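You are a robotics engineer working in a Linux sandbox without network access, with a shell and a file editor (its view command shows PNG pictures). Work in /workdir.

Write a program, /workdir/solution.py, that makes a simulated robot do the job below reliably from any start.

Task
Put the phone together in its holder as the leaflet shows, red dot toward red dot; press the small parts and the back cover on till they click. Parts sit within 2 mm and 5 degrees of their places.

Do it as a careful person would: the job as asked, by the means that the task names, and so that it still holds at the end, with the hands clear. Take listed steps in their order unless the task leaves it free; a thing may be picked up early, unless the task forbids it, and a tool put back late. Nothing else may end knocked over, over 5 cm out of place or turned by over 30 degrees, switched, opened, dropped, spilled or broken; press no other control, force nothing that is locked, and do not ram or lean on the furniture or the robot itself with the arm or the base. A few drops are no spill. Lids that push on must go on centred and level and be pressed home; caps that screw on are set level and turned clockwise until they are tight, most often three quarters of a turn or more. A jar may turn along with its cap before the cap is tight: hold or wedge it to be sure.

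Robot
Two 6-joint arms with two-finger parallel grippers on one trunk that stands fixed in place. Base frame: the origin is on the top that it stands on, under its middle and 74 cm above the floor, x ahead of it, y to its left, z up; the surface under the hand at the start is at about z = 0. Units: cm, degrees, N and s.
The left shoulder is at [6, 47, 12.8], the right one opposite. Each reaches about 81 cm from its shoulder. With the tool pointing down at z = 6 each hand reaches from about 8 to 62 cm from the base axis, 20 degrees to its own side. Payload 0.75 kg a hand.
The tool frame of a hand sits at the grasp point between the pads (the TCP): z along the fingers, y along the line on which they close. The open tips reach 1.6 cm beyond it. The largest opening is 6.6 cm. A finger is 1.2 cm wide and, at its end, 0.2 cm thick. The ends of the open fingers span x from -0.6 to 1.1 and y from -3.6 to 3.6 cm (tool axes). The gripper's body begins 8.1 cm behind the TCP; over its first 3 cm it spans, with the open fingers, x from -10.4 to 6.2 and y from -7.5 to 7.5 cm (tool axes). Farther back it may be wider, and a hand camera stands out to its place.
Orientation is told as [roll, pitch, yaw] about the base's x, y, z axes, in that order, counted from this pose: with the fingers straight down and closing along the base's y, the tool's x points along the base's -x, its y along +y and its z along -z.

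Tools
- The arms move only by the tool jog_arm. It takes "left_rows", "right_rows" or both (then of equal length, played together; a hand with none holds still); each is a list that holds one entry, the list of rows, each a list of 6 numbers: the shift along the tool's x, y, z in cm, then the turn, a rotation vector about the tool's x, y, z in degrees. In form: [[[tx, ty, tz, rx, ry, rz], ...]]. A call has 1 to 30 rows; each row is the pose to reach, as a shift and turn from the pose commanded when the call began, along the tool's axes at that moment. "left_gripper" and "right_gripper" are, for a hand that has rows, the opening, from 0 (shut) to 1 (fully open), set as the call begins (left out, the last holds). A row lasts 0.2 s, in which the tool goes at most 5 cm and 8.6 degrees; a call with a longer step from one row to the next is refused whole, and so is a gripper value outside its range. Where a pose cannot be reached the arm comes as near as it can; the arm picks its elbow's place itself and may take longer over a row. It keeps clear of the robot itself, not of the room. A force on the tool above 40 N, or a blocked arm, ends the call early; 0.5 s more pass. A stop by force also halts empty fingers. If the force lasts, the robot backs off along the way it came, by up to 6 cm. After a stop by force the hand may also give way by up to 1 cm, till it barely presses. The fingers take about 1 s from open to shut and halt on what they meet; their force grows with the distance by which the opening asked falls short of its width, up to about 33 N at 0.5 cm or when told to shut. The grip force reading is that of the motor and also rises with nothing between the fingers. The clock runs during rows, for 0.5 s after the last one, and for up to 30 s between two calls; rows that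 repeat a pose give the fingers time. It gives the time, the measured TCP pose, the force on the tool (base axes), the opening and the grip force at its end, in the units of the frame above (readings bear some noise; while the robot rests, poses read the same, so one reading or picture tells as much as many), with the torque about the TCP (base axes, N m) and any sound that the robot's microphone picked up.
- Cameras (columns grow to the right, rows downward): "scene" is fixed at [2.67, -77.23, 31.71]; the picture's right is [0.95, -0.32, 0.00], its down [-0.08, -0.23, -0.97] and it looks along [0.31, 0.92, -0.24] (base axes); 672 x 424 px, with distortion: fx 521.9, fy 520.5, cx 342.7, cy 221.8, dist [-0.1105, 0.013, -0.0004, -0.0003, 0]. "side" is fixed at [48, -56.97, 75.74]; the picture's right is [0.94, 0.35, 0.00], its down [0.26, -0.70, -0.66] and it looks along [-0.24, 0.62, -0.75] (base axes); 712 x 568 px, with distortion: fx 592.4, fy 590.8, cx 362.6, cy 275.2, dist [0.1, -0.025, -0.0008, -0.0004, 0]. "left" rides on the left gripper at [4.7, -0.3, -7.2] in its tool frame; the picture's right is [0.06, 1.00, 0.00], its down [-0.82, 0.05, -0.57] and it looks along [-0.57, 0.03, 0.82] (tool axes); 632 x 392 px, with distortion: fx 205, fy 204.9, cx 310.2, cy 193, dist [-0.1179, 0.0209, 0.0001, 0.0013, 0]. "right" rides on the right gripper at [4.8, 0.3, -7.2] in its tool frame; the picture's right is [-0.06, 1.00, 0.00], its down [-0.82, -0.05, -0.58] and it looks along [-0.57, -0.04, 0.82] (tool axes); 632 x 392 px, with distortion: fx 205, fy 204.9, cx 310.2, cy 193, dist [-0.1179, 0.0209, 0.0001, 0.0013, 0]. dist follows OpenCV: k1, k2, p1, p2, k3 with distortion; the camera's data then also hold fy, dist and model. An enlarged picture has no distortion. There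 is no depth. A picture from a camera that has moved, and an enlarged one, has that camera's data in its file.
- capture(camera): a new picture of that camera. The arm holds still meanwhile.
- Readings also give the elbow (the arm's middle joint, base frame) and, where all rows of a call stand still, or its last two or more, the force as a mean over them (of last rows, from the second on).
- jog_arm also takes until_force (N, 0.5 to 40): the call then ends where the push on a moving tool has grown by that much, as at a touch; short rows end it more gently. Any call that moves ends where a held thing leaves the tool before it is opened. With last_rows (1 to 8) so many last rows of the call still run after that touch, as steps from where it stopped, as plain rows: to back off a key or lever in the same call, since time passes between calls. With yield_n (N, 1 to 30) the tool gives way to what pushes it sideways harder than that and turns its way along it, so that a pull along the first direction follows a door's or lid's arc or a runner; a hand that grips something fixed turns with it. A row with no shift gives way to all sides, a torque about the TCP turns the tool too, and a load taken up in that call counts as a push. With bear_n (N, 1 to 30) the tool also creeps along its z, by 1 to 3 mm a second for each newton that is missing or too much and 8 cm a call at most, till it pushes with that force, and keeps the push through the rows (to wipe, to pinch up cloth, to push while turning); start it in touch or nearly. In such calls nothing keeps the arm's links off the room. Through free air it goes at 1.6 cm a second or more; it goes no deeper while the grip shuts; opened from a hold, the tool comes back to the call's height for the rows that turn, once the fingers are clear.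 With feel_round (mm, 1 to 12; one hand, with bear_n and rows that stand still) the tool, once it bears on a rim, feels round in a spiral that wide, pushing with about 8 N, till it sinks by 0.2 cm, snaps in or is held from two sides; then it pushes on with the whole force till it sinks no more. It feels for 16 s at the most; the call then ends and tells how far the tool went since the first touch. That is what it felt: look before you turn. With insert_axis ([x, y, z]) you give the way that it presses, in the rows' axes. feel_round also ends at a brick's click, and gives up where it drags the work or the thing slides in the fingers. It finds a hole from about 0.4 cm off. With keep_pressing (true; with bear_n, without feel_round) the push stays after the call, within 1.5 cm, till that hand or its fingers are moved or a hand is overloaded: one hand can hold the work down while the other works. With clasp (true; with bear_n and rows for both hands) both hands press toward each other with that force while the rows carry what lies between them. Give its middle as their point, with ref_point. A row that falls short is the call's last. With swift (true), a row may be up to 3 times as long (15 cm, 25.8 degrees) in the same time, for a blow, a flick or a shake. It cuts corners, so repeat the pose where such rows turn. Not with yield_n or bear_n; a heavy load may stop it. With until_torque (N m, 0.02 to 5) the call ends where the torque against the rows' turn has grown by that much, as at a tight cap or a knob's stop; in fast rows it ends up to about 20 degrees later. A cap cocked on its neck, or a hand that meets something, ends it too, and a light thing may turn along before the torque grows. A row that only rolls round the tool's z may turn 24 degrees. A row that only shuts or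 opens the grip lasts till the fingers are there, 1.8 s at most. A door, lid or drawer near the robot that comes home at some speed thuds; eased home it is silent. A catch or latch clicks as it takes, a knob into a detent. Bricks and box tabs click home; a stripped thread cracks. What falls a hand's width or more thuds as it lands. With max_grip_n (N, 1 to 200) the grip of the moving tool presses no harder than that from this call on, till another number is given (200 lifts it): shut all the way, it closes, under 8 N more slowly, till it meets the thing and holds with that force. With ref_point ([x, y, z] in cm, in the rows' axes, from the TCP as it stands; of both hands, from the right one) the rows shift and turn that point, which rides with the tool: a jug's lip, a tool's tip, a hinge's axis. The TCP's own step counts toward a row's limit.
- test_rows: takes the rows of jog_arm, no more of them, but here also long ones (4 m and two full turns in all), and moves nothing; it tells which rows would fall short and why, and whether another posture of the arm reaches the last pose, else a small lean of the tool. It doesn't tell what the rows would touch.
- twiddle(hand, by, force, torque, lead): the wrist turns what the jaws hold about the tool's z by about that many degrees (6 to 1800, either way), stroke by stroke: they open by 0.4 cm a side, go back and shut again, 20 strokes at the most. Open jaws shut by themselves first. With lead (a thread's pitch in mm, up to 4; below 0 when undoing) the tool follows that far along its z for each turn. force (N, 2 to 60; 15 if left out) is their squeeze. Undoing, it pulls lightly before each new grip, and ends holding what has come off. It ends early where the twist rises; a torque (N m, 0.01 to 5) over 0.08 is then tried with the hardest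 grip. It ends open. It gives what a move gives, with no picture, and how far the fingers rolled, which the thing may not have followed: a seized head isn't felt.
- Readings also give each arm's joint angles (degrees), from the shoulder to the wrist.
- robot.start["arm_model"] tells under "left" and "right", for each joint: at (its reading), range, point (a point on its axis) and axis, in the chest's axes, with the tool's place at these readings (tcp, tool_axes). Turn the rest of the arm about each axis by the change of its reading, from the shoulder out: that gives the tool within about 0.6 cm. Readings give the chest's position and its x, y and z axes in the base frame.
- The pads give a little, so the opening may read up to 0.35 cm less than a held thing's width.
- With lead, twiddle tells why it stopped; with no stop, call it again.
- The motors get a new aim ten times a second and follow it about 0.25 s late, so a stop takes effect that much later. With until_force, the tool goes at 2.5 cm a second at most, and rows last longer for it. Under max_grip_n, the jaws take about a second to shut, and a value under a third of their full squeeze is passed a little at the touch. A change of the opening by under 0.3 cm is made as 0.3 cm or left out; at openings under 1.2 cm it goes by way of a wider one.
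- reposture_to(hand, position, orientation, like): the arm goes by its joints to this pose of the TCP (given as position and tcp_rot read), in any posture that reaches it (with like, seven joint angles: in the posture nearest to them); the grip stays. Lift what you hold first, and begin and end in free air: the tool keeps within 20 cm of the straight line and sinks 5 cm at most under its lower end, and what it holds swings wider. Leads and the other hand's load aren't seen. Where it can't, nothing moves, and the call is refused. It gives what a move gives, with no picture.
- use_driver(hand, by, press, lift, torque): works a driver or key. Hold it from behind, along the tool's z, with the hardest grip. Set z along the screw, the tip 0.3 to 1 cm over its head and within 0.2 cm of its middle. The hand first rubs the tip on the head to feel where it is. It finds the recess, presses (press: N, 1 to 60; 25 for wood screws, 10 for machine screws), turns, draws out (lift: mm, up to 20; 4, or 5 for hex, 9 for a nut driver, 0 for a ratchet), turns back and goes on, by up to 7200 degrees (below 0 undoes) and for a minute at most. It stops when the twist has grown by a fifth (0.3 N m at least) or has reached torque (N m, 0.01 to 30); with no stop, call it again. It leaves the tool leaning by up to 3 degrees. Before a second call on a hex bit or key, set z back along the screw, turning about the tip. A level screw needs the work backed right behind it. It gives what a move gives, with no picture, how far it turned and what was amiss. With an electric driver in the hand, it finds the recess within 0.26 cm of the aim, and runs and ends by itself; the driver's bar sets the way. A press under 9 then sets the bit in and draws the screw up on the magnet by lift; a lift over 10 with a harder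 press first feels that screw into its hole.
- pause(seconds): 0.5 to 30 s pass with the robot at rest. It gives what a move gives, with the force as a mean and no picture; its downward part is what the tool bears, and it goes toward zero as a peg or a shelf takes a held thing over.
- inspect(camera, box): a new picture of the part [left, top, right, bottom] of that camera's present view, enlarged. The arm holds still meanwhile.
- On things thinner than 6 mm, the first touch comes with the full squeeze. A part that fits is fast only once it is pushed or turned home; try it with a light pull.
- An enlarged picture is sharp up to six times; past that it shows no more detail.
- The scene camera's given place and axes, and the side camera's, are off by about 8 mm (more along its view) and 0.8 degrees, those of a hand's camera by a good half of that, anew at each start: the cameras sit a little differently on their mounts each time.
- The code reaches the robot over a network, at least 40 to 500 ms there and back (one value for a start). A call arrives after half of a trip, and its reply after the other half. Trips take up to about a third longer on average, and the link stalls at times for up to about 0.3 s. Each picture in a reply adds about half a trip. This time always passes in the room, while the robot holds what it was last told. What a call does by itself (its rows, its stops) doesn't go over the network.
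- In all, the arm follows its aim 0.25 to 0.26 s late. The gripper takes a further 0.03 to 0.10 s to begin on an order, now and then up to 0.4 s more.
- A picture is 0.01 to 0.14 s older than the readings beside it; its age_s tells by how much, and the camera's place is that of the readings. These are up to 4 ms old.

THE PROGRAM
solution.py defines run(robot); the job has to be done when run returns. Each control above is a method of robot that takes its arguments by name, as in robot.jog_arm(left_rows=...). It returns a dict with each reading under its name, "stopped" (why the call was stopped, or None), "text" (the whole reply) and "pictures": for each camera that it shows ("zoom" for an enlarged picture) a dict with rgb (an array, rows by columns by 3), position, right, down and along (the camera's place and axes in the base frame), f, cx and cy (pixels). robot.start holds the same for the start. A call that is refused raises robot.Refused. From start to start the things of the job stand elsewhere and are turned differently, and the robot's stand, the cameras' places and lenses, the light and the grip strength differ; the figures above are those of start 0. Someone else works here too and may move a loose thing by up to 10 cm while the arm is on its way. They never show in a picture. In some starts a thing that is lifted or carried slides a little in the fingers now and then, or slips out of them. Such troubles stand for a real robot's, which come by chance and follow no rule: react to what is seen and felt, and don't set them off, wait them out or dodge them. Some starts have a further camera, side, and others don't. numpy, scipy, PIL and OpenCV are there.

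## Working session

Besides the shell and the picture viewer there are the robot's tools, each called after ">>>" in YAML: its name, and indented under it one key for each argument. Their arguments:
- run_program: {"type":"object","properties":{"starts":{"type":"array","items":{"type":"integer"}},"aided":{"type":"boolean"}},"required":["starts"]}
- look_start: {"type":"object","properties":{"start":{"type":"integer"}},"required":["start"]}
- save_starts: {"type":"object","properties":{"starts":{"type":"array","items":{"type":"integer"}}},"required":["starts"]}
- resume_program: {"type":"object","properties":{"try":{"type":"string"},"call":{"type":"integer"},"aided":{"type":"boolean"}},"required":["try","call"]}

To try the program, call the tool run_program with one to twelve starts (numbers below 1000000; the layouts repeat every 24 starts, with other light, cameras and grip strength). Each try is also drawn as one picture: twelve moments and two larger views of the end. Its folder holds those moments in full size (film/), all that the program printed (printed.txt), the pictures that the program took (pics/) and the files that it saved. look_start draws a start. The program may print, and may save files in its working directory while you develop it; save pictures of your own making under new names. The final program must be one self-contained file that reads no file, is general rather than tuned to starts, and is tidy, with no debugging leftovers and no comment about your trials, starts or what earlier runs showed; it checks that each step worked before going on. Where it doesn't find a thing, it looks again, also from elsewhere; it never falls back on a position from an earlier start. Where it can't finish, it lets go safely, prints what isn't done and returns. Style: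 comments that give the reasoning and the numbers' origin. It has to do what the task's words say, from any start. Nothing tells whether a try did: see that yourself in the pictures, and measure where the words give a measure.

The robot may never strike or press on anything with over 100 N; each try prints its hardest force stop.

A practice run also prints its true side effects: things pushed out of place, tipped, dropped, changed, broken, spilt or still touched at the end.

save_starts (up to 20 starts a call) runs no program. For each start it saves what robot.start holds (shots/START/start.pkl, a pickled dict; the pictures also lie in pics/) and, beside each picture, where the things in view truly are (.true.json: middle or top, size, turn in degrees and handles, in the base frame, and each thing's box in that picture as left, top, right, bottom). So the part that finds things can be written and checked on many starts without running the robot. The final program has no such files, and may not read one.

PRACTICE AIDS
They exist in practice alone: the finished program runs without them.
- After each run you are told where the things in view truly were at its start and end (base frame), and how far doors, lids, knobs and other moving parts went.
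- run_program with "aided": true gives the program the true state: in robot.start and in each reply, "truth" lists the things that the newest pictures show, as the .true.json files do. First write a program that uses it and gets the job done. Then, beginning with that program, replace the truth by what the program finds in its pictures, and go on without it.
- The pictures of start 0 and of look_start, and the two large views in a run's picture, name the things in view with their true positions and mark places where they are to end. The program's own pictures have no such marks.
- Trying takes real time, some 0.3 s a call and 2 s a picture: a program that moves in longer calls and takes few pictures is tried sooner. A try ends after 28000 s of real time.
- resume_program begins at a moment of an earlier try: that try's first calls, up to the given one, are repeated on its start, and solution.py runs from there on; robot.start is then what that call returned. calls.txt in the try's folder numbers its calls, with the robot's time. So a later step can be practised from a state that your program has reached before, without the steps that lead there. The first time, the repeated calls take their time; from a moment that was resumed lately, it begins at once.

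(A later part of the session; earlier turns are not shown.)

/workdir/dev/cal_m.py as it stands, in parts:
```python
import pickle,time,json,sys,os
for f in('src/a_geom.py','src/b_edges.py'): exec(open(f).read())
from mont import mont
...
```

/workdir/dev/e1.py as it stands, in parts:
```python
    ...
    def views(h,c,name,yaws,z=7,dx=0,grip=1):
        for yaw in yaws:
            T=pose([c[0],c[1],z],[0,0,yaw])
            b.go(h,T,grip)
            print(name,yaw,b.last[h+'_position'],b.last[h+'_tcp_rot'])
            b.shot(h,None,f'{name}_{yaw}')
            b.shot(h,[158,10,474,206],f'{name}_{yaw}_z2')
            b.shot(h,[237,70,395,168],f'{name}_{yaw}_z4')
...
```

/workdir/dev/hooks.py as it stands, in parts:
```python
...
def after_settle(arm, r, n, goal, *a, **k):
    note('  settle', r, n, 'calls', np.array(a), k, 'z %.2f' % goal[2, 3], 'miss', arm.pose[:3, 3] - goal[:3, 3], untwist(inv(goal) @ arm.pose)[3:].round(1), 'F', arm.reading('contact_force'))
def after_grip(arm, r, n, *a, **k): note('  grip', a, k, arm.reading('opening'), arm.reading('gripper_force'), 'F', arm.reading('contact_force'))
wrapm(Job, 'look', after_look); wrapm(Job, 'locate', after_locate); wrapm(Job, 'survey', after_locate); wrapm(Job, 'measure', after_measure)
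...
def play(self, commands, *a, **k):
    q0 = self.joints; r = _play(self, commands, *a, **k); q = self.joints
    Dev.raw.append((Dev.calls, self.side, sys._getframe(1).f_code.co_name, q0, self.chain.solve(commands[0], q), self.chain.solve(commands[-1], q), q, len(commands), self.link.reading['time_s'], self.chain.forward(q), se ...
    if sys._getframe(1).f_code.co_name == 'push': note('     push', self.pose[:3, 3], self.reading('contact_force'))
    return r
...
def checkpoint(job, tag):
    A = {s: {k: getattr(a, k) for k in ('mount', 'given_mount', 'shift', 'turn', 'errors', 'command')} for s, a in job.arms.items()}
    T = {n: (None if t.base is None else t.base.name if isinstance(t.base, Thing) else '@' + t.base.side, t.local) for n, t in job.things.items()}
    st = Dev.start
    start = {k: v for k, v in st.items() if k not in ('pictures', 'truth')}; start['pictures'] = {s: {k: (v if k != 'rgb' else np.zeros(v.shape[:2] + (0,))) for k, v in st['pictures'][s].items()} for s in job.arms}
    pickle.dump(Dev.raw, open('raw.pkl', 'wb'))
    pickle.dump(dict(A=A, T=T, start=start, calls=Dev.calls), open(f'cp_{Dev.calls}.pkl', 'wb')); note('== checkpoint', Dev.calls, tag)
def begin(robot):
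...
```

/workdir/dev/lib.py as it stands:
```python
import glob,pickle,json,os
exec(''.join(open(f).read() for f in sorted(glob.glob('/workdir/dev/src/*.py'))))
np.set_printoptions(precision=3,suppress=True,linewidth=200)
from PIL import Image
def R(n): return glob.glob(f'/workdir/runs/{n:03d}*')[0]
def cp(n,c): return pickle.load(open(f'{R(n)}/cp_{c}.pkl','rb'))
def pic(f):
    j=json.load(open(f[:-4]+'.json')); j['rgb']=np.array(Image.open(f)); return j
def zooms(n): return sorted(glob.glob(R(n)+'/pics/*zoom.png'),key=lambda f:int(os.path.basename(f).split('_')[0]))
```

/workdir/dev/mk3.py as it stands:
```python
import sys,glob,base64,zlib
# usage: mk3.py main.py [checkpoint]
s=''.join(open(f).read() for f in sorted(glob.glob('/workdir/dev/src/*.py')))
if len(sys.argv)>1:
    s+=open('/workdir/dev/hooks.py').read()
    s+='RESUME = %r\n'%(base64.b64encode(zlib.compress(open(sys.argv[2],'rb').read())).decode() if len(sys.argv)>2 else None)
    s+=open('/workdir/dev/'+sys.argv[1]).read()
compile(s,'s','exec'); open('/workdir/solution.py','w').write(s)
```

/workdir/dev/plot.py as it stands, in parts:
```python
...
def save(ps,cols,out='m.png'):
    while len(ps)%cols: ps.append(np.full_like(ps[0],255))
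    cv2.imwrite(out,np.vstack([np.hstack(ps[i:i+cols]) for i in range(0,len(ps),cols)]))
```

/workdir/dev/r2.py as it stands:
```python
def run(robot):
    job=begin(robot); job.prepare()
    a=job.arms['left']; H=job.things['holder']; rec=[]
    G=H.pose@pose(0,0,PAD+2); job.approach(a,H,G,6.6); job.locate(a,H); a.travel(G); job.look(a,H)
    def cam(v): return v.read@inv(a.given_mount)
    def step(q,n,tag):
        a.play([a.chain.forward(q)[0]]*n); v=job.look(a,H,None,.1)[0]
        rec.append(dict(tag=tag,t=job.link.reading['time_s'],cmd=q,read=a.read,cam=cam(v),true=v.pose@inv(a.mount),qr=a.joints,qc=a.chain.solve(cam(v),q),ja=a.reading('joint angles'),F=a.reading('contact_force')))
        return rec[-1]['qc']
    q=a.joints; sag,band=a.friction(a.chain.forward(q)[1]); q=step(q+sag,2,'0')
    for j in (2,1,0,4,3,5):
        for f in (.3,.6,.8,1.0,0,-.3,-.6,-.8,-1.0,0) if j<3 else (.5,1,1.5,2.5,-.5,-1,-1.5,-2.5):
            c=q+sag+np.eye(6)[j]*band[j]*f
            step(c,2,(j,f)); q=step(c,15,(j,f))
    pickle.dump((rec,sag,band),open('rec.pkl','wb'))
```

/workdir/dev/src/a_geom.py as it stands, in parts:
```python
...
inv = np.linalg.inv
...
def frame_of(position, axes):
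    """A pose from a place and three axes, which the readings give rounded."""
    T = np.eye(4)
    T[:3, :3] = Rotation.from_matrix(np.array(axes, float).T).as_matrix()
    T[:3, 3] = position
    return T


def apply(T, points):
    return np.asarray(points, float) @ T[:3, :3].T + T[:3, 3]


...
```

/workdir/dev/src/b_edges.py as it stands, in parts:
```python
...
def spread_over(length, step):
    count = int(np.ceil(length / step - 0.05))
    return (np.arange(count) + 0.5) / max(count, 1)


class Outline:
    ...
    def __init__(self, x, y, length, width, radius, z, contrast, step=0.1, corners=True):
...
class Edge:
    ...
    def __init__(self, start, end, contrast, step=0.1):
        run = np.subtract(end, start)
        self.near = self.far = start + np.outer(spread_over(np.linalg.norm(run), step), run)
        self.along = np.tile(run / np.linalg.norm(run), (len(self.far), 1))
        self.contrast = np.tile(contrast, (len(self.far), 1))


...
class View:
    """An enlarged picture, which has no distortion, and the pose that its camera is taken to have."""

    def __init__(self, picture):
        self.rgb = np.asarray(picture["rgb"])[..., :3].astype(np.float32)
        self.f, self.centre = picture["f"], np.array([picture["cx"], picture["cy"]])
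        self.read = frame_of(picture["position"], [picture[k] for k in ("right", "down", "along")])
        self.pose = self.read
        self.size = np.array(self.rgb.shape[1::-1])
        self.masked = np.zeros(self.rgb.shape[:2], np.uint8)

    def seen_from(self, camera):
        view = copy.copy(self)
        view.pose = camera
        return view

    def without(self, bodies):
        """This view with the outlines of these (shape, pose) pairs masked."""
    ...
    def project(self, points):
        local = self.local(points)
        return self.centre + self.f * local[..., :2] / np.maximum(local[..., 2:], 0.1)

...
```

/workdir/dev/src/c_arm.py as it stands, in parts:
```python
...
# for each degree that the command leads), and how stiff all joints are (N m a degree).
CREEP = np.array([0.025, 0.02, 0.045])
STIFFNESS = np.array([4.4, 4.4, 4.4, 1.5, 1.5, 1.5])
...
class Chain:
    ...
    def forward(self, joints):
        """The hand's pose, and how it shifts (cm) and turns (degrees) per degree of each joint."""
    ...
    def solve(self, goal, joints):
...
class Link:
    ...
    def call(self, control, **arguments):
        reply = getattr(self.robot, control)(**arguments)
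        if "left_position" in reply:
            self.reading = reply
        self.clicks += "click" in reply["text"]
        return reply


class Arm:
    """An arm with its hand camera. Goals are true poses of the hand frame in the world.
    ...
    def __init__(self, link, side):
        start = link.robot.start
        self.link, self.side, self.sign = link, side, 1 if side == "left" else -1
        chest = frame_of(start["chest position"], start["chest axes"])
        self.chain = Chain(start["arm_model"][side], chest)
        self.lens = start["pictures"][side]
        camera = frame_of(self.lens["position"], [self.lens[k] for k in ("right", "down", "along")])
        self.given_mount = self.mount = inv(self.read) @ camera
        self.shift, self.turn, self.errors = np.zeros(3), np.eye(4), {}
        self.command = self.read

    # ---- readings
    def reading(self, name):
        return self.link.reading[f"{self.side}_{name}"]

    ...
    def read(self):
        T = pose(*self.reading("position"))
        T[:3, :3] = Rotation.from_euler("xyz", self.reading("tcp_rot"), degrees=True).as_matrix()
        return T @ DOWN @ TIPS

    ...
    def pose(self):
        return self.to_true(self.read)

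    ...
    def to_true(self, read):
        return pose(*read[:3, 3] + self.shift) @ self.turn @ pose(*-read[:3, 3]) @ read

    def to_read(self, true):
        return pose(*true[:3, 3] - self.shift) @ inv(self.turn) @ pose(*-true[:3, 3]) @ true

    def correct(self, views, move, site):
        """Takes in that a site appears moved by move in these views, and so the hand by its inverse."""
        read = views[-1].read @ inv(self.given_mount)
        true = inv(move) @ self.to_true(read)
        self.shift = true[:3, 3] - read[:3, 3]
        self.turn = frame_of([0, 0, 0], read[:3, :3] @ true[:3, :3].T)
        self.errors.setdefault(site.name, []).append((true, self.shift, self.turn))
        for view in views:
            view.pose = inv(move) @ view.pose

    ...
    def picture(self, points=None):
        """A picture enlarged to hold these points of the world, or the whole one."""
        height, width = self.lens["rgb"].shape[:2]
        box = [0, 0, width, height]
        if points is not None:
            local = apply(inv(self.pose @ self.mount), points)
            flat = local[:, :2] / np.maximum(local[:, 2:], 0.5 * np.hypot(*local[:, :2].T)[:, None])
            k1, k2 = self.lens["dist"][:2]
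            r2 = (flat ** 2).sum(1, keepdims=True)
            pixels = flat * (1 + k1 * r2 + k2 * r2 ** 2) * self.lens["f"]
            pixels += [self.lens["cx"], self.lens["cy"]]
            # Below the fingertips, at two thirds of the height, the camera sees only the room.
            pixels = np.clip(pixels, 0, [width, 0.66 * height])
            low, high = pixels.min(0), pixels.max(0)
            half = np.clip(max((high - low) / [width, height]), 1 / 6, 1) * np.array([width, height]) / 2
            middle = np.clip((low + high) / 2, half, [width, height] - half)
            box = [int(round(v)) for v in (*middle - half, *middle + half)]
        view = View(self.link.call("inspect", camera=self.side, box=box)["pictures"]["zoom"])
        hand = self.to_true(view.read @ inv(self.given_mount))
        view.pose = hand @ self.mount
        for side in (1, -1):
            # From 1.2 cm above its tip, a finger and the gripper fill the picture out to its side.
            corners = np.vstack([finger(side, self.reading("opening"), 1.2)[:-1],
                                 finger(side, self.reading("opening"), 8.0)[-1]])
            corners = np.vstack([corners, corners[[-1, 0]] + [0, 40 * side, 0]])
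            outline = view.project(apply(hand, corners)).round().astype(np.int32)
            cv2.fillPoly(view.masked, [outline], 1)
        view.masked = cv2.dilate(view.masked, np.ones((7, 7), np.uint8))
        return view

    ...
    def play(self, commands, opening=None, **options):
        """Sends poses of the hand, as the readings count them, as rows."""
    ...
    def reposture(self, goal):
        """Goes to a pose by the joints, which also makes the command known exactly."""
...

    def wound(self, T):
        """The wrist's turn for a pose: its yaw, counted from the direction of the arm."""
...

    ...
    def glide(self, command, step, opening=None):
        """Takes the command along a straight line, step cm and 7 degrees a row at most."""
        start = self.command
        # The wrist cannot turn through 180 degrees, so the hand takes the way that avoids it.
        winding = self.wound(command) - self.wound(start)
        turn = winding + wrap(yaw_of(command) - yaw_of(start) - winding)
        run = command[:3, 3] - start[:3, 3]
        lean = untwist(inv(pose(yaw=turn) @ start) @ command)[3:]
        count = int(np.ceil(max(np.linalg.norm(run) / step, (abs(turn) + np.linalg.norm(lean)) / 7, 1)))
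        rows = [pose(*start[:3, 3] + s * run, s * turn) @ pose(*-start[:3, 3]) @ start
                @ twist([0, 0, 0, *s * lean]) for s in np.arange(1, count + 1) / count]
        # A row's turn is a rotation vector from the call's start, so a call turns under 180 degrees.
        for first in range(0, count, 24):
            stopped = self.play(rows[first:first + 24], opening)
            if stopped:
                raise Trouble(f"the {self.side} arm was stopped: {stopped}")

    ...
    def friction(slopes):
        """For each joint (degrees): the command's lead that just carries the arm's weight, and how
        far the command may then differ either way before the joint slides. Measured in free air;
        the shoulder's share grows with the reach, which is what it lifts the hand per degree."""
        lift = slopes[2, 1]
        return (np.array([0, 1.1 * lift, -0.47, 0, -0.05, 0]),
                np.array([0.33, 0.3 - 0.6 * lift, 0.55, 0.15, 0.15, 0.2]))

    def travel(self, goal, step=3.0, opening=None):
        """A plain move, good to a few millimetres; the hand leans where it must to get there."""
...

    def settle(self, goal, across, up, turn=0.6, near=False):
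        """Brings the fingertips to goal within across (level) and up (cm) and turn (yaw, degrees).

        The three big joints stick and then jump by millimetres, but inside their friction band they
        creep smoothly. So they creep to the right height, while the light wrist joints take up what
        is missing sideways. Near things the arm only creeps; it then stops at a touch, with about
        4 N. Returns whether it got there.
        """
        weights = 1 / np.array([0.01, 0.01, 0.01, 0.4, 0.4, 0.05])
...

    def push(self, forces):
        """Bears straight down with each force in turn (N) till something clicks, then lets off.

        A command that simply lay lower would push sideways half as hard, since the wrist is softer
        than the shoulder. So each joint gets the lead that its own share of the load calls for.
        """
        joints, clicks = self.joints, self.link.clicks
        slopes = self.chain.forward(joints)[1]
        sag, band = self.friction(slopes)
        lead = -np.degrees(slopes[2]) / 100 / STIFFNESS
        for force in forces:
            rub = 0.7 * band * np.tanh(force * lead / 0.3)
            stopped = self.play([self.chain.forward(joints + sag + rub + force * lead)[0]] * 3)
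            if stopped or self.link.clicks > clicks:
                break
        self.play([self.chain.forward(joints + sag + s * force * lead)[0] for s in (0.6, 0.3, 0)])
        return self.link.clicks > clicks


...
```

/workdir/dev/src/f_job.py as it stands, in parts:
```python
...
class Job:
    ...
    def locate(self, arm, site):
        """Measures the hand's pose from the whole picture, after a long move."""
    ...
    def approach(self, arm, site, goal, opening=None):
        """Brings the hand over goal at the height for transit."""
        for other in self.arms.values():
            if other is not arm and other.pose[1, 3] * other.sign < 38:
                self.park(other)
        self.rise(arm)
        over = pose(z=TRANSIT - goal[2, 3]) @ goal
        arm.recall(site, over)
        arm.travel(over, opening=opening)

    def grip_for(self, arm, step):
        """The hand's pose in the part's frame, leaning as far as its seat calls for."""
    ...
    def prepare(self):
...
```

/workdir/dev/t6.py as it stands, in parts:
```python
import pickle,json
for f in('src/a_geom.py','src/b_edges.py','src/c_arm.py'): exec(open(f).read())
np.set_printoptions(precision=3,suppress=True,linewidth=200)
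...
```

```bash
cd /workdir/dev; python3 - <<'E'
s=open('src/b_edges.py').read()
s=s.replace('''    def __init__(self, picture):
''','''    def __init__(self, picture, camera):
''').replace('''        self.read = frame_of(picture["position"], [picture[k] for k in ("right", "down", "along")])
        self.pose = self.read
''','''        self.pose = camera
''').replace('''    def seen_from(self, camera):
        view = copy.copy(self)
        view.pose = camera
        return view

''','')
open('src/b_edges.py','w').write(s)

s=open('src/c_arm.py').read()
s=s.replace("self.given_mount = self.mount = inv(self.read) @ camera","self.mount = inv(self.read) @ camera")
s=s.replace("        self.command = self.read\n","        self.command, self.trim = self.read, np.zeros(6)\n")
s=s.replace('''        read = views[-1].read @ inv(self.given_mount)
        true = inv(move) @ self.to_true(read)
''','''        read, true = self.read, inv(move) @ self.pose
''')
s=s.replace('''        view = View(self.link.call("inspect", camera=self.side, box=box)["pictures"]["zoom"])
        hand = self.to_true(view.read @ inv(self.given_mount))
        view.pose = hand @ self.mount
''','''        reply = self.link.call("inspect", camera=self.side, box=box)
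        view = View(reply["pictures"]["zoom"], self.pose @ self.mount)
''').replace("view.project(apply(hand, corners))","view.project(apply(self.pose, corners))")
s=s.replace('''            stopped = self.play(rows[first:first + 24], opening)
''','''            stopped = self.play(rows[first:first + 24] + rows[-1:] * 2 * (first + 24 >= count), opening)
''')
a=s.index('    def settle('); b=s.index('    def push(')
s=s[:a]+'''    def above(self, goal, height):
        """The pose over goal from which the big joints alone lead down to it."""
        joints = self.chain.solve(self.to_read(goal), self.joints)
        joints[:3] += np.linalg.solve(self.chain.forward(joints)[1][:3, :3], [0, 0, height])
        return self.to_true(self.chain.forward(joints)[0])

    def creep(self, miss, turn):
        """One call of creeping toward a goal, sideways first. Returns how far the tips should sink.

        A joint that slides overshoots by a millimetre or more. But led by less than their friction
        the three big joints creep smoothly, so they alone do the fine work. The wrist stays put,
        save for a jolt of its last joint where the yaw is off by more than turn.
        """
        joints = self.joints
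        slopes = self.chain.forward(joints)[1]
        sag, band = self.friction(slopes)
        speed = 0.55 * band[:3] * CREEP
        level, upright = np.linalg.solve(slopes[:3, :3], np.c_[[*miss[:2], 0], [0, 0, miss[2]]]).T
        level /= max(1, np.abs(level / speed).max() / 5.8)
        change = next(level + s * upright for s in np.append(0.85 ** np.arange(40), 0)
                      if np.abs((level + s * upright) / speed).max() < 5.81)
        count = int(np.clip(5 * np.abs(change / speed).max() + 1, 4, 29))
        change, gain = np.r_[change, 0, 0, 0], CREEP * count / 5
        rest = joints + sag + self.trim
        if abs(miss[5]) > turn:
            rest[5] += np.sign(miss[5]) * max(abs(miss[5]) + 0.1, 0.42) / slopes[5, 5]
        rows = [rest + np.r_[change[:3] / gain, 0, 0, 0] + s * change for s in spread_over(count, 1)]
        self.play([self.chain.forward(row)[0] for row in [*rows, rest + change]])
        # Where a joint went farther or less far than planned, its friction band lies elsewhere.
        short = (joints + change - self.joints)[:3]
        self.trim[:3] = np.clip(self.trim[:3] + np.clip(short * gain / (gain ** 2 + 0.25), -0.06, 0.06), -0.3, 0.3)
        return -slopes[2] @ change

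    def settle(self, goal, across, up, turn=0.6, near=False):
        """Brings the fingertips to goal within across (level) and up (cm) and turn (yaw, degrees).

        Near things the arm only creeps, and so stops at a touch with some 4 N. Returns whether it
        got there.
        """
        tries, stalls = 0 if near else 3, 0
        for _ in range(20 + int(25 * abs(self.miss(goal)[2]))):
            miss, height, trim = self.miss(goal), self.read[2, 3], self.trim.copy()
            if tries and (np.abs(miss[:3]).max() > 0.25 or np.hypot(*miss[3:5]) > 0.7):
                tries -= 1
                self.travel(goal, 0.4)
            elif np.hypot(*miss[:2]) < across and abs(miss[2]) < up and abs(miss[5]) < turn:
                return True
            else:
                tries, fall = 0, self.creep(miss, turn)
                stalls = (stalls + 1) * (fall > 0.035 and height - self.read[2, 3] < 0.25 * fall)
                if stalls:
                    self.trim = trim
                if stalls == 2:
                    break
        return False

'''+s[b:]
s=s.replace("CREEP = np.array([0.025, 0.02, 0.045])","CREEP = np.array([0.03, 0.033, 0.055])")
s=s.replace("np.array([0.33, 0.3 - 0.6 * lift, 0.55, 0.15, 0.15, 0.2])","np.array([0.36, 0.3 - 0.6 * lift, 0.48, 0.15, 0.15, 0.2])")
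open('src/c_arm.py','w').write(s)
s=open('src/f_job.py').read()
s=s.replace('''        arm.travel(over, opening=opening)
''','''        arm.travel(over, opening=opening)
        arm.reposture(arm.pose)
''')
open('src/f_job.py','w').write(s)
s=open('hooks.py').read()
s=s.replace("('mount', 'given_mount', 'shift',","('mount', 'trim', 'shift',")
s=s.replace("self.chain.solve(commands[-1], q), q,","self.chain.solve(commands[-1], q), q,").replace("self.reading('contact_force')))\n    if sys","self.reading('contact_force'), self.trim.copy()))\n    if sys")
s=s.replace("'F', arm.reading('contact_force'))\ndef after_grip","'F', arm.reading('contact_force'), 'trim', arm.trim[:3])\ndef after_grip")
open('hooks.py','w').write(s)
open('r2.py','w').write('''def run(robot):
    job=begin(robot); job.prepare(); rng=np.random.default_rng(1)
    for side,a in job.arms.items():
      for site,spots in ((job.things['holder'],[(-4*a.sign,0)]),(job.things[side],[(-6,4),(6,-4)])):
        for x,y in spots:
          G=site.pose@pose(x,y,4); G=G@pose(yaw=180*(abs(a.wound(G))>90)); job.approach(a,site,G,6.6); job.locate(a,site)
          a.travel(a.above(G,1.5)); a.settle(a.above(G,.6),.1,.12,.3); a.settle(pose(z=.3)@G,.02,.04,.25,near=True); a.settle(G,.02,.02,.25,near=True)
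          for k in range(2): a.settle(G@pose(*rng.uniform(-.15,.15,3),rng.uniform(-.5,.5)),.02,.02,.25,near=True)
    checkpoint(job,'end')
''')
E
python3 mk3.py r2.py
cat > an2.py <<'E'
from lib import *
import sys
for n in sys.argv[1:]:
    raw=[r for r in pickle.load(open(R(int(n))+'/raw.pkl','rb')) if r[2]=='creep']
    for side in('left','right'):
        X=[]
        for r in raw:
            if r[1]!=side: continue
            sag,band=Arm.friction(r[9][1]); T=(r[7]-1)/5
            X.append(np.r_[(r[4]-r[3]-sag),(r[6]-r[3]),T])
        X=np.array(X); print(n,side,len(X))
        for j in range(3):
            A=np.c_[X[:,j]*X[:,12],-X[:,12]]; w=np.ones(len(X))
            for _ in range(5):
                p=np.linalg.lstsq(A*w[:,None],X[:,6+j]*w,rcond=None)[0]; e=X[:,6+j]-A@p; w=1.*(abs(e)<.12)
            print('  j',j,'rate %.3f centre %.2f sd %.3f'%(p[0],p[1]/p[0],e[w>0].std()),'slips',[(round(X[i,j],2),round(X[i,6+j],2)) for i in np.where(w==0)[0]][:10])
        print('  wrist slips',[(j,round(x[j],2),round(x[6+j],2)) for x in X for j in(3,4) if abs(x[6+j])>.22][:12])
        print('  yaw',[(round(x[5],2),round(x[11],2)) for x in X if abs(x[5])>.3][:16])
E
sed -i 's/^np.set_printoptions(precision=3/np.set_printoptions(legacy="1.25",precision=3/' lib.py
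```

```text
(no output)
```

>>> run_program:
  starts: [0,5]

```text
start 0: the program ran to its end; ended at 2235 s after 388 calls; force stops 0; side effects: none; picture: runs/031_start0/film.png
truly, at the start (base frame, cm): phone frame middle [28.1, 29.3, 1.8], turned -79.0 degrees; main board middle [36.6, 37.7, 1.5], turned -79.0 degrees; charging board middle [33.8, -10.2, 1.6], turned -84.0 degrees; phone battery middle [25.6, -30.5, 1.6], turned -84.0 degrees; large camera middle [38.1, 30.3, 1.6], turned -79.0 degrees; small camera middle [39.1, 24.8, 1.6], turned -79.0 degrees; loudspeaker middle [32.0, -15.8, 1.6], turned -84.0 degrees; vibration motor middle [36.8, -15.3, 1.6], turned -84.0 degrees; board shield middle [37.8, -25.9, 1.4], turned -84.0 degrees; connector strip middle [33.0, -26.3, 1.3], turned -84.0 degrees; back cover middle [24.2, -16.8, 1.5], turned -84.0 degrees; blue parts board middle [30.3, -21.4, 0.7], turned -84.0 degrees; blue parts board middle [33.2, 30.4, 0.7], turned -79.0 degrees; leaflet middle [62.0, 4.0, 13.3], turned -87.0 degrees
truly, at the end (base frame, cm): phone frame middle [28.1, 29.3, 1.8], turned -79.0 degrees; main board middle [36.6, 37.7, 1.5], turned -79.0 degrees; charging board middle [33.8, -10.2, 1.6], turned -84.0 degrees; phone battery middle [25.6, -30.5, 1.6], turned -84.0 degrees; large camera middle [38.1, 30.3, 1.6], turned -79.0 degrees; small camera middle [39.1, 24.8, 1.6], turned -79.0 degrees; loudspeaker middle [32.0, -15.8, 1.6], turned -84.0 degrees; vibration motor middle [36.8, -15.3, 1.6], turned -84.0 degrees; board shield middle [37.8, -25.9, 1.4], turned -84.0 degrees; connector strip middle [33.0, -26.3, 1.3], turned -84.0 degrees; back cover middle [24.2, -16.8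, 1.5], turned -84.0 degrees; blue parts board middle [30.3, -21.4, 0.7], turned -84.0 degrees; blue parts board middle [33.2, 30.4, 0.7], turned -79.0 degrees

start 5: the program ran to its end; ended at 2138 s after 374 calls; force stops 0; side effects: none; picture: runs/031_start5/film.png
truly, at the start (base frame, cm): phone frame middle [22.7, 25.7, 1.8], turned -90.0 degrees; main board middle [32.6, 32.3, 1.5], turned -90.0 degrees; charging board middle [24.7, -13.7, 1.6], turned -108.0 degrees; phone battery middle [8.9, -28.9, 1.6], turned -108.0 degrees; large camera middle [32.7, 24.7, 1.6], turned -90.0 degrees; small camera middle [32.7, 19.1, 1.6], turned -90.0 degrees; loudspeaker middle [20.7, -18.0, 1.6], turned -108.0 degrees; vibration motor middle [25.3, -19.5, 1.6], turned -108.0 degrees; board shield middle [22.0, -29.6, 1.4], turned -108.0 degrees; connector strip middle [17.4, -28.1, 1.3], turned -108.0 degrees; back cover middle [13.3, -15.8, 1.5], turned -108.0 degrees; blue parts board middle [27.9, 25.7, 0.7], turned -90.0 degrees; leaflet middle [52.9, -9.7, 13.3], turned -83.0 degrees; blue parts board middle [16.9, -22.5, 0.7], turned -108.0 degrees
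truly, at the end (base frame, cm): phone frame middle [22.7, 25.7, 1.8], turned -90.0 degrees; main board middle [32.6, 32.3, 1.5], turned -90.0 degrees; charging board middle [24.7, -13.7, 1.6], turned -108.0 degrees; phone battery middle [8.9, -28.9, 1.6], turned -108.0 degrees; large camera middle [32.7, 24.7, 1.6], turned -90.0 degrees; small camera middle [32.7, 19.1, 1.6], turned -90.0 degrees; loudspeaker middle [20.7, -18.0, 1.6], turned -108.0 degrees; vibration motor middle [25.3, -19.5, 1.6], turned -108.0 degrees; board shield middle [22.0, -29.6, 1.4], turned -108.0 degrees; connector strip middle [17.4, -28.1, 1.3], turned -108.0 degrees; back cover middle [13.3, -15.8, 1.5], turned -108.0 degrees; blue parts board middle [16.9, -22.5, 0.7], turned -108.0 degrees; blue parts board middle [27.9, 25.7, 0.7], turned -90.0 degrees; leaflet middle [52.9, -9.7, 13.3], turned -83.0 degrees
```

```bash
cd /workdir/dev; python3 an2.py 31 32; grep -h settle /workdir/runs/031*/log.txt | sed 's/  */ /g; s/{.*}//' | cut -c1-170
```

```text
31 left 142
  j 0 rate 0.037 centre 0.02 sd 0.027 slips []
  j 1 rate 0.025 centre -0.03 sd 0.036 slips [(0.47, 0.19), (0.41, 0.27), (0.33, 0.19)]
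  j 2 rate 0.054 centre 0.04 sd 0.050 slips [(-0.09, 0.11), (0.27, -0.05), (0.45, 0.35), (0.32, 0.25), (-0.3, -0.26), (0.33, -0.08), (0.13, 0.17), (0.0, -0.16)]
  wrist slips [(4, 0.0, 0.26), (4, -0.0, -0.31), (4, -0.0, 0.28), (4, 0.0, 0.26), (4, 0.0, -0.23), (4, -0.0, -0.23), (4, -0.0, -0.24), (4, -0.0, 0.29), (4, -0.0, -0.23), (4, -0.0, 0.24), (4, 0.0, -0.22), (4, 0.0, -0.33)]
  yaw [(0.6, 0.31), (-0.44, -0.06), (-0.44, -0.05), (0.42, 0.16), (0.42, -0.06), (0.42, 0.28), (0.42, 0.16), (0.81, 0.43), (0.42, 0.24)]
31 right 176
  j 0 rate 0.031 centre -0.02 sd 0.028 slips [(0.13, 0.17), (0.2, 0.19), (-0.27, -0.29)]
  j 1 rate 0.026 centre 0.00 sd 0.040 slips [(0.52, 0.23), (0.48, 0.21), (-0.22, -0.16)]
  j 2 rate 0.072 centre 0.05 sd 0.051 slips [(-0.19, 0.04), (-0.23, 0.02), (-0.03, 0.15), (-0.2, 0.09), (-0.24, -0.29), (-0.22, -0.37), (0.3, 0.33), (-0.23, -0.24), (-0.23, -0.26), (-0.17, 0.09)]
  wrist slips [(4, -0.0, 0.26), (4, -0.0, 0.28), (4, -0.0, 0.25), (4, -0.0, 0.27), (4, -0.0, 0.33), (4, -0.0, 0.26), (4, -0.0, 0.26), (4, -0.0, 0.28), (4, -0.0, 0.32), (4, -0.0, 0.25), (4, -0.0, -0.28), (4, -0.0, -0.35)]
  yaw [(0.42, 0.04), (0.42, 0.05), (0.43, 0.3), (-0.42, -0.28), (-0.42, -0.48), (-0.63, -0.01), (-0.44, -0.01), (-0.44, -0.17), (-0.53, -0.55), (0.91, 1.0), (-0.46, -0.16), (-0.42, -0.68), (0.45, 0.35), (-0.45, -0.26)]
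[29 64s] settle True 5 calls [0.1 0.12 0.3 ]  z 4.60 miss [-0. 0.01 -0.1 ] [ 0.3 -0.1 0. ] F [-0.9, 0.9, -0.2] trim [ 0.01 -0.02 -0.02]
[53 222s] settle False 24 calls [0.02 0.04 0.25]  z 4.30 miss [ 0.08 -0.07 -0.1 ] [ 1.5 -1.5 -0.2] F [-0.7, 1.4, -0.3] trim [ 0.04 0.02 -0.2 ]
[67 309s] settle True 14 calls [0.02 0.02 0.25]  z 4.00 miss [-0. -0.01 0. ] [ 1.4 -1.9 -0.1] F [-0.3, 0.7, -0.7] trim [ 0.05 0.04 -0.14]
[82 409s] settle True 15 calls [0.02 0.02 0.25]  z 3.89 miss [-0.01 0.01 -0.01] [ 1.7 -2.4 -0.3] F [0.0, -0.3, 0.1] trim [ 0.02 -0.02 -0.05]
[104 552s] settle True 22 calls [0.02 0.02 0.25]  z 4.10 miss [-0.01 0.01 0.01] [ 2.6 -3.2 -0.3] F [-1.1, 0.3, -0.8] trim [-0.03 -0.04 -0.04]
[111 567s] settle True 2 calls [0.1 0.12 0.3 ]  z 4.60 miss [ 0.01 0.01 -0.02] [ 0.3 -0.3 -0.1] F [0.6, -1.0, 0.2] trim [-0.01 -0.01 0.02]
[121 631s] settle True 10 calls [0.02 0.04 0.25]  z 4.30 miss [0. 0.01 0.03] [ 1. -0.7 0. ] F [0.3, 0.4, 1.0] trim [-0. -0. -0.03]
[129 684s] settle True 8 calls [0.02 0.02 0.25]  z 4.00 miss [ 0.01 -0.02 -0.01] [ 0.4 -0.2 0. ] F [0.1, 0.0, -1.3] trim [-0.05 -0.13 0.03]
[137 737s] settle True 8 calls [0.02 0.02 0.25]  z 4.08 miss [-0.01 0.01 0.02] [ 0.6 -0.4 -0. ] F [0.0, 0.8, -0.4] trim [ 0. -0.06 -0. ]
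[160 883s] settle False 23 calls [0.02 0.02 0.25]  z 3.94 miss [-0.01 -0.01 0.01] [ 1.5 -1. -0.1] F [0.8, -1.3, 0.1] trim [ 0.06 -0.08 0.02]
[167 899s] settle True 2 calls [0.1 0.12 0.3 ]  z 4.60 miss [-0. -0.03 -0.08] [-0.1 0. -0.2] F [0.3, -0.2, -0.1] trim [ 0.08 -0.07 0.08]
[173 936s] settle True 6 calls [0.02 0.04 0.25]  z 4.30 miss [ 0. -0.02 -0.01] [ 0.5 -0.5 -0. ] F [-1.4, 0.3, 0.4] trim [-0.02 -0.1 0.02]
[184 1008s] settle True 11 calls [0.02 0.02 0.25]  z 4.00 miss [ 0. -0. 0.01] [ 0.9 -0.5 -0.1] F [-0.3, 0.3, 0.0] trim [-0.02 -0.09 -0.03]
[186 1020s] settle True 2 calls [0.02 0.02 0.25]  z 3.91 miss [-0.01 0.01 0.01] [ 0.5 -0.4 0. ] F [-1.2, 0.4, 0.0] trim [ 0.05 -0.12 -0. ]
[194 1072s] settle True 8 calls [0.02 0.02 0.25]  z 4.00 miss [ 0. -0.01 -0.01] [ 1.1 -0.4 0.1] F [-0.1, 1.0, 0.2] trim [-0.07 -0.05 0.03]
[206 1119s] settle True 6 calls [0.1 0.12 0.3 ]  z 4.60 miss [-0. -0.01 -0.02] [-0.2 -0.2 -0.2] F [-3.6, -7.6, -1.0] trim [ 0. -0.18 0.04]
[232 1289s] settle False 26 calls [0.02 0.04 0.25]  z 4.30 miss [-0.01 -0.03 -0.02] [0.3 0.2 0.2] F [2.5, 4.3, 1.0] trim [ 0.06 -0.05 0.05]
[256 1440s] settle False 24 calls [0.02 0.02 0.25]  z 4.00 miss [0.04 0.01 0.45] [0.6 0.8 0.2] F [-1.9, -4.6, 0.0] trim [ 0.1 -0.2 -0.09]
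[264 1491s] settle False 8 calls [0.02 0.02 0.25]  z 4.01 miss [-0.03 -0.01 0.29] [ 0.9 0.8 -0. ] F [-0.7, -3.4, -1.7] trim [ 0.08 -0.18 -0.15]
[281 1602s] settle False 17 calls [0.02 0.02 0.25]  z 4.00 miss [-0.05 -0.02 0.54] [1.6 1.4 0.1] F [-0.7, -2.3, -1.0] trim [ 0.05 -0.25 -0.01]
[289 1624s] settle True 3 calls [0.1 0.12 0.3 ]  z 4.60 miss [ 0.02 -0.01 -0.08] [-0.1 -0.1 0. ] F [0.9, 1.4, 0.2] trim [ 0.07 -0.2 -0.02]
[314 1786s] settle False 25 calls [0.02 0.04 0.25]  z 4.30 miss [-0. 0.01 -0.11] [ 0. 0.3 -0.1] F [1.6, 0.7, 0.2] trim [ 0.03 -0.13 0.06]
[324 1850s] settle True 10 calls [0.02 0.02 0.25]  z 4.00 miss [ 0.01 -0. -0. ] [0.1 0.5 0.1] F [1.0, 1.2, -0.4] trim [ 0.03 -0.04 -0.07]
[331 1892s] settle True 7 calls [0.02 0.02 0.25]  z 4.03 miss [ 0.01 0.01 -0.01] [-0.1 0.4 0.1] F [-0.1, 0.2, 0.3] trim [ 0.03 -0.12 -0.01]
[338 1939s] settle True 7 calls [0.02 0.02 0.25]  z 3.99 miss [-0.01 -0.01 0. ] [0. 0.6 0.1] F [0.2, -0.1, 0.4] trim [ 0.02 -0.13 0.08]
[344 1947s] settle True 1 calls [0.1 0.12 0.3 ]  z 4.60 miss [-0.02 -0.01 -0.11] [0.3 0.1 0.1] F [-2.0, -1.5, -0.6] trim [ 0.02 -0.13 0.08]
[357 2029s] settle True 13 calls [0.02 0.04 0.25]  z 4.30 miss [0.01 0.01 0.01] [-1.1 -0.6 0.1] F [0.0, 0.6, 0.3] trim [ 0.03 -0.02 0.01]
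[369 2109s] settle True 12 calls [0.02 0.02 0.25]  z 4.00 miss [-0. 0. -0.] [-1.2 -0. 0.1] F [-0.5, -0.3, -0.2] trim [-0.01 0.07 -0.11]
[374 2142s] settle True 5 calls [0.02 0.02 0.25]  z 4.03 miss [ 0.01 -0.01 0.01] [-1.1 0.1 0.2] F [0.6, -0.1, 0.0] trim [-0. 0.02 -0.01]
[388 2235s] settle True 14 calls [0.02 0.02 0.25]  z 4.00 miss [0. 0.02 0.02] [-1.6 0.3 0.2] F [0.2, -0.1, 0.4] trim [-0.04 0.04 -0.04]
[27 53s] settle True 3 calls [0.1 0.12 0.3 ]  z 4.60 miss [-0.01 -0.05 -0.06] [-0.1 -0.1 0.2] F [-0.1, -1.8, 0.5] trim [ 0.01 -0.01 0.02]
[35 105s] settle True 8 calls [0.02 0.04 0.25]  z 4.30 miss [ 0.01 -0.02 -0.01] [ 0.4 -0.5 0.1] F [0.6, -1.2, -0.4] trim [ 0.01 0.02 -0.06]
[45 168s] settle True 10 calls [0.02 0.02 0.25]  z 4.00 miss [ 0.02 -0.01 0.01] [ 0.3 0.1 -0. ] F [0.6, -0.1, 0.2] trim [0.02 0.01 0.02]
[64 284s] settle True 19 calls [0.02 0.02 0.25]  z 3.89 miss [ 0.01 -0.01 -0.01] [ 0.6 0.2 -0.2] F [0.2, 1.8, -0.2] trim [-0.03 -0.04 0.01]
[81 396s] settle True 17 calls [0.02 0.02 0.25]  z 4.10 miss [-0.02 0. 0.01] [ 0.7 -0.4 0.3] F [0.5, 0.4, 0.7] trim [-0. -0.06 0.07]
[88 412s] settle True 2 calls [0.1 0.12 0.3 ]  z 4.60 miss [ 0. 0. -0.09] [ 0.1 0.1 -0. ] F [-1.1, -1.3, -0.1] trim [-0.01 -0.05 0.11]
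[100 489s] settle True 12 calls [0.02 0.04 0.25]  z 4.30 miss [0. 0.01 0.02] [ 0.6 -0.3 -0. ] F [0.0, 0.7, 0.3] trim [0.06 0.05 0.05]
[110 555s] settle True 10 calls [0.02 0.02 0.25]  z 4.00 miss [ 0.01 -0. 0.01] [-0. 0. -0.] F [-0.8, 1.4, -0.3] trim [ 0.07 -0.01 0. ]
[123 643s] settle True 13 calls [0.02 0.02 0.25]  z 4.08 miss [ 0.01 -0.01 -0.01] [ 0.5 -0.2 -0.2] F [0.7, -1.9, 0.2] trim [ 0.07 -0.14 0.15]
[134 718s] settle True 11 calls [0.02 0.02 0.25]  z 3.94 miss [-0.01 -0. -0. ] [ 0.4 -0.2 0. ] F [0.0, -0.8, 0.4] trim [ 0.06 -0.05 0.1 ]
[140 728s] settle True 1 calls [0.1 0.12 0.3 ]  z 4.60 miss [-0.04 0.05 -0.08] [ 0.1 -0. 0.1] F [-2.1, 2.8, -1.1] trim [ 0.06 -0.05 0.1 ]
[150 794s] settle True 10 calls [0.02 0.04 0.25]  z 4.30 miss [-0.02 -0.01 0.03] [ 0.6 -0.7 -0. ] F [-0.5, -0.7, -0.3] trim [ 0. 0.02 -0.02]
[164 886s] settle True 14 calls [0.02 0.02 0.25]  z 4.00 miss [-0. 0.01 -0.02] [ 0.7 -0.4 -0.1] F [0.5, -0.6, -0.5] trim [-0.02 0.03 -0.04]
[171 929s] settle True 7 calls [0.02 0.02 0.25]  z 3.91 miss [0.02 0.01 0.01] [ 0.9 -0.2 0. ] F [-1.0, -0.4, 0.0] trim [-0.01 0.03 0.05]
[179 983s] settle True 8 calls [0.02 0.02 0.25]  z 4.00 miss [ 0. -0.01 -0.01] [ 1. -0.3 -0.2] F [0.5, 0.4, 0.9] trim [-0.05 0.04 0.03]
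[187 1005s] settle True 2 calls [0.1 0.12 0.3 ]  z 4.60 miss [ 0.07 -0.05 -0.03] [-0.2 -0.1 -0.1] F [-0.8, 1.1, 1.1] trim [-0.02 -0.04 0.06]
[198 1078s] settle True 11 calls [0.02 0.04 0.25]  z 4.30 miss [-0. 0. 0.01] [-0.1 -0.1 -0.2] F [0.1, -1.6, -0.8] trim [0.01 0. 0.04]
[225 1250s] settle False 27 calls [0.02 0.02 0.25]  z 4.00 miss [-0.01 -0.04 0.04] [0.1 1.3 0. ] F [-1.4, -0.4, -1.4] trim [-0.04 -0.12 0.1 ]
[234 1310s] settle True 9 calls [0.02 0.02 0.25]  z 4.01 miss [-0.01 -0.01 0.01] [0.3 1.3 0.1] F [0.4, 1.9, 0.2] trim [-0.01 -0.06 0.09]
[254 1435s] settle False 20 calls [0.02 0.02 0.25]  z 4.00 miss [-0.01 0. -0. ] [ 0.1 1. -0.3] F [-0.8, -2.9, -0.1] trim [-0.01 -0.06 -0.09]
[262 1458s] settle True 3 calls [0.1 0.12 0.3 ]  z 4.60 miss [0.04 0.06 0.01] [-0.1 -0.3 -0.2] F [-0.3, 0.1, -0.7] trim [ 0. -0.06 0.02]
[273 1529s] settle True 11 calls [0.02 0.04 0.25]  z 4.30 miss [ 0.01 -0.02 0.03] [-0.5 -0.4 0.1] F [-0.2, 0.0, -0.4] trim [-0.02 -0.01 0.07]
[287 1622s] settle True 14 calls [0.02 0.02 0.25]  z 4.00 miss [-0. 0.01 0.01] [-0.6 0.4 -0.1] F [0.2, 0.3, 0.4] trim [-0.07 0.03 -0.01]
[305 1728s] settle True 18 calls [0.02 0.02 0.25]  z 4.03 miss [ 0.01 0. -0.01] [-0.9 -0.1 0. ] F [0.3, 0.9, -1.0] trim [-0.04 0. -0.03]
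[310 1762s] settle True 5 calls [0.02 0.02 0.25]  z 3.99 miss [-0. 0.01 -0. ] [-0.8 0. -0. ] F [0.2, 0.2, -0.6] trim [-0.03 0.04 -0.05]
[316 1771s] settle True 1 calls [0.1 0.12 0.3 ]  z 4.60 miss [0.07 0.05 0.01] [-0.1 0. -0.1] F [0.4, -3.4, -1.4] trim [-0.03 0.04 -0.05]
[343 1941s] settle False 27 calls [0.02 0.04 0.25]  z 4.30 miss [ 0.09 0.13 -0.06] [-0.2 -2.5 -0. ] F [0.9, 0.7, -0.1] trim [ 0.01 -0.05 0.16]
[354 2007s] settle True 11 calls [0.02 0.02 0.25]  z 4.00 miss [-0.02 0. 0. ] [-0.1 -2.2 -0. ] F [-0.4, -1.4, 0.2] trim [0. 0.1 0.02]
[366 2086s] settle True 12 calls [0.02 0.02 0.25]  z 4.03 miss [ 0. 0.01 -0. ] [-0.2 -2.7 0.2] F [0.4, 1.5, -0.4] trim [-0.03 0.05 0.12]
[374 2138s] settle True 8 calls [0.02 0.02 0.25]  z 4.00 miss [-0. 0. 0.01] [-0.1 -3.3 0.1] F [0.5, 1.7, -1.5] trim [-0. 0.1 0.06]Traceback (most recent call last):
  File "/workdir/dev/an2.py", line 4, in <module>
    raw=[r for r in pickle.load(open(R(int(n))+'/raw.pkl','rb')) if r[2]=='creep']
                                     ~^^^^^^^^
  File "/workdir/dev/lib.py", line 5, in R
    def R(n): return glob.glob(f'/workdir/runs/{n:03d}*')[0]
                     ~~~~~~~~~~~~~~~~~~~~~~~~~~~~~~~~~~~~^^^
IndexError: list index out of range
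```

```bash
cd /workdir/dev; python3 - <<'E'
s=open('lib.py').read()
s=s.replace("def R(n): return glob.glob(f'/workdir/runs/{n:03d}*')[0]","def R(n): return glob.glob(f'/workdir/runs/{n:03d}*' if isinstance(n,int) else '/workdir/runs/%03d*'%int(n) if '_' not in n else '/workdir/runs/%03d_start%s'%(int(n.split('_')[0]),n.split('_')[1]))[0]")
open('lib.py','w').write(s)
open('an2.py','w').write('''from lib import *
import sys
for n in sys.argv[1:]:
    raw=[r for r in pickle.load(open(R(n)+'/raw.pkl','rb')) if r[2]=='creep']
    for side in('left','right'):
        X=[]
        for r in raw:
            if r[1]!=side or np.linalg.cond(r[9][1][:3,:3])>7: continue
            sag,band=Arm.friction(r[9][1]); T=(r[7]-1)/5
            X.append(np.r_[(r[4]-r[3]-sag),(r[6]-r[3]),T])
        X=np.array(X); out=[]
        if len(X)<8: continue
        for j in range(3):
            A=np.c_[X[:,j]*X[:,12],-X[:,12]]; w=np.ones(len(X))
            for _ in range(5):
                p=np.linalg.lstsq(A*w[:,None],X[:,6+j]*w,rcond=None)[0]; e=X[:,6+j]-A@p; w=1.*(abs(e)<.12)
            out.append('rate %.3f centre %.2f sd %.3f slips %d |'%(p[0],p[1]/p[0],e[w>0].std(),(w==0).sum()))
        print(n,side,len(X),*out,'wrist mean',X[:,9:11].mean(0),'sd',X[:,9:11].std(0))
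''')
E
python3 an2.py 31_0 31_5; python3 - <<'E'
from lib import *
raw=pickle.load(open(R('31_0')+'/raw.pkl','rb'))
for r in raw:
    if 67<r[0]<=82: print(r[0],r[7],'lead',(r[4]-r[3]-Arm.friction(r[9][1])[0]).round(2),'dq',(r[6]-r[3]).round(2),'p',r[9][0][:3,3].round(2),r[10])
E
```

```text
31_0 left 157 rate 0.047 centre 0.03 sd 0.033 slips 4 | rate 0.032 centre -0.03 sd 0.040 slips 5 | rate 0.060 centre -0.02 sd 0.049 slips 20 | wrist mean [-0.008 -0.05 ] sd [0.072 0.173]
31_0 right 175 rate 0.038 centre 0.05 sd 0.028 slips 3 | rate 0.022 centre -0.01 sd 0.045 slips 28 | rate 0.067 centre -0.02 sd 0.057 slips 69 | wrist mean [-0.007  0.027] sd [0.071 0.228]
31_5 left 142 rate 0.037 centre 0.02 sd 0.027 slips 0 | rate 0.025 centre -0.03 sd 0.036 slips 3 | rate 0.054 centre 0.04 sd 0.050 slips 8 | wrist mean [-0.009 -0.011] sd [0.057 0.127]
31_5 right 176 rate 0.031 centre -0.02 sd 0.028 slips 3 | rate 0.026 centre 0.00 sd 0.040 slips 3 | rate 0.072 centre 0.05 sd 0.051 slips 20 | wrist mean [-0.008 -0.007] sd [0.076 0.14 ]
68 30 lead [-0.15  0.43 -0.27  0.    0.    0.47] dq [-0.01  0.14 -0.08 -0.08  0.    0.43] p [28.55 12.52  4.35] [-0.2, 0.2, -0.7]
69 30 lead [-0.17  0.36 -0.21 -0.    0.    0.  ] dq [-0.03  0.04 -0.02  0.11  0.04 -0.19] p [28.53 12.52  4.33] [0.6, -1.2, -0.2]
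70 30 lead [-0.17  0.33 -0.22  0.    0.   -0.  ] dq [-0.01  0.05 -0.05  0.03 -0.22 -0.14] p [28.6  12.44  4.32] [-1.5, 0.2, 0.0]
71 30 lead [-0.18  0.06 -0.03 -0.    0.   -0.  ] dq [-0.07 -0.    0.    0.    0.   -0.07] p [28.64 12.47  4.32] [-1.4, 0.4, -0.9]
72 30 lead [-0.16 -0.03  0.08 -0.    0.    0.  ] dq [-0.11  0.04 -0.06  0.1   0.08 -0.16] p [28.67 12.49  4.32] [-0.2, -0.4, -0.1]
73 28 lead [ 0.05 -0.17  0.24 -0.    0.    0.  ] dq [-0.01 -0.07  0.11  0.04  0.1  -0.02] p [28.61 12.56  4.32] [-0.6, 1.1, -1.4]
74 29 lead [-0.04  0.42 -0.29 -0.    0.   -0.  ] dq [ 0.06  0.01  0.1  -0.07 -0.4   0.18] p [28.65 12.48  4.27] [1.4, -0.9, 0.8]
75 30 lead [-0.17 -0.34  0.15 -0.    0.    0.  ] dq [-0.07 -0.07  0.26 -0.02 -0.32 -0.07] p [28.68 12.54  4.2 ] [0.1, 0.6, 0.4]
76 30 lead [ 0.25 -0.32 -0.05 -0.   -0.    0.  ] dq [ 0.07 -0.02 -0.08 -0.01  0.09  0.08] p [28.65 12.5   4.25] [1.0, -0.5, -0.3]
77 29 lead [-0.1  -0.37  0.13 -0.    0.    0.  ] dq [-0.01 -0.07  0.11  0.   -0.04 -0.01] p [28.63 12.54  4.25] [-0.7, -0.7, -0.3]
78 30 lead [-0.05 -0.38 -0.14 -0.    0.    0.  ] dq [ 0.04 -0.06 -0.09 -0.06 -0.35  0.06] p [28.74 12.38  4.34] [-0.5, -1.0, 0.1]
79 26 lead [-0.03  0.02  0.17 -0.    0.    0.  ] dq [ 0.    0.01  0.19 -0.05 -0.12  0.02] p [28.71 12.45  4.24] [-0.3, 0.3, 0.2]
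80 30 lead [ 0.   -0.29  0.12 -0.    0.    0.  ] dq [-0.04 -0.06  0.02  0.1   0.09 -0.09] p [28.69 12.48  4.27] [-1.0, 0.1, 0.8]
81 30 lead [ 0.03 -0.29  0.17 -0.   -0.    0.  ] dq [-0.02 -0.06  0.1   0.   -0.03 -0.02] p [28.68 12.52  4.27] [0.2, -1.1, 0.2]
82 29 lead [ 0.18 -0.39  0.12 -0.    0.    0.  ] dq [ 0.05 -0.04  0.   -0.07  0.11  0.09] p [28.64 12.55  4.29] [0.0, -0.3, 0.1]
```

```bash
cd /workdir/dev; python3 - <<'E'
s=open('src/c_arm.py').read()
s=s.replace("        self.command, self.trim = self.read, np.zeros(6)\n","        self.command = self.read\n")
s=s.replace('''        rest = joints + sag + self.trim
        if abs(miss[5]) > turn:
            rest[5] += np.sign(miss[5]) * max(abs(miss[5]) + 0.1, 0.42) / slopes[5, 5]
''','''        rest = np.r_[(joints + sag)[:3], self.chain.solve(self.command, joints)[3:]]
        if abs(miss[5]) > turn:
            rest[5] += np.clip(miss[5], -2, 2) / slopes[5, 5] * (1 if abs(miss[5]) > 0.5 else 0.6)
''')
a=s.index("        # Where a joint went farther"); b=s.index("        return -slopes[2] @ change")
s=s[:a]+s[b:]
s=s.replace("miss, height, trim = self.miss(goal), self.read[2, 3], self.trim.copy()","miss, height = self.miss(goal), self.read[2, 3]")
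s=s.replace('''                if stalls:
                    self.trim = trim
''','')
s=s.replace("speed = 0.55 * band[:3] * CREEP","speed = 0.6 * band[:3] * CREEP").replace("CREEP = np.array([0.03, 0.033, 0.055])","CREEP = np.array([0.037, 0.028, 0.06])")
s=s.replace("np.array([0.36, 0.3 - 0.6 * lift, 0.48,","np.array([0.36, 0.3 - 0.6 * lift, 0.45,")
open('src/c_arm.py','w').write(s)
s=open('hooks.py').read()
s=s.replace("'trim', 'shift'","'shift'").replace(", self.trim.copy()))","))").replace(", 'trim', arm.trim[:3])",")")
open('hooks.py','w').write(s)
s=open('r2.py').read().replace("(-4*a.sign,0)","(-4*a.sign*(a.sign>0)+5*(a.sign<0),0)").replace("[(-6,4),(6,-4)]","[(-6,4)]")
open('r2.py','w').write(s)
from lib import *
Z=zooms(29); calls=[l.split() for l in open(R(29)+'/calls.txt')]
k=sum(1 for c in calls[:126] if c[-1]=='inspect')-1
k2=sum(1 for c in calls[:171] if c[-1]=='inspect')-1
print(Z[k],Z[k2])
im=np.array(Image.open(Z[k]))[40:380,30:570]
Image.fromarray(cv2.resize(im,None,fx=2.4,fy=2.4,interpolation=cv2.INTER_CUBIC)).save('m.png')
E
python3 mk3.py r2.py
cat > sum.py <<'E'
import sys,re,glob
for f in sorted(glob.glob('/workdir/runs/%03d*/log.txt'%int(sys.argv[1]))):
    print(f.split('/')[-2],' '.join((m[0][0] if m[0]=='False' else '')+m[1] for m in re.findall(r'settle (\w+) (\d+) calls',open(f).read())))
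E
```

```text
/workdir/runs/029_start0/pics/160_zoom.png /workdir/runs/029_start0/pics/210_zoom.png
```

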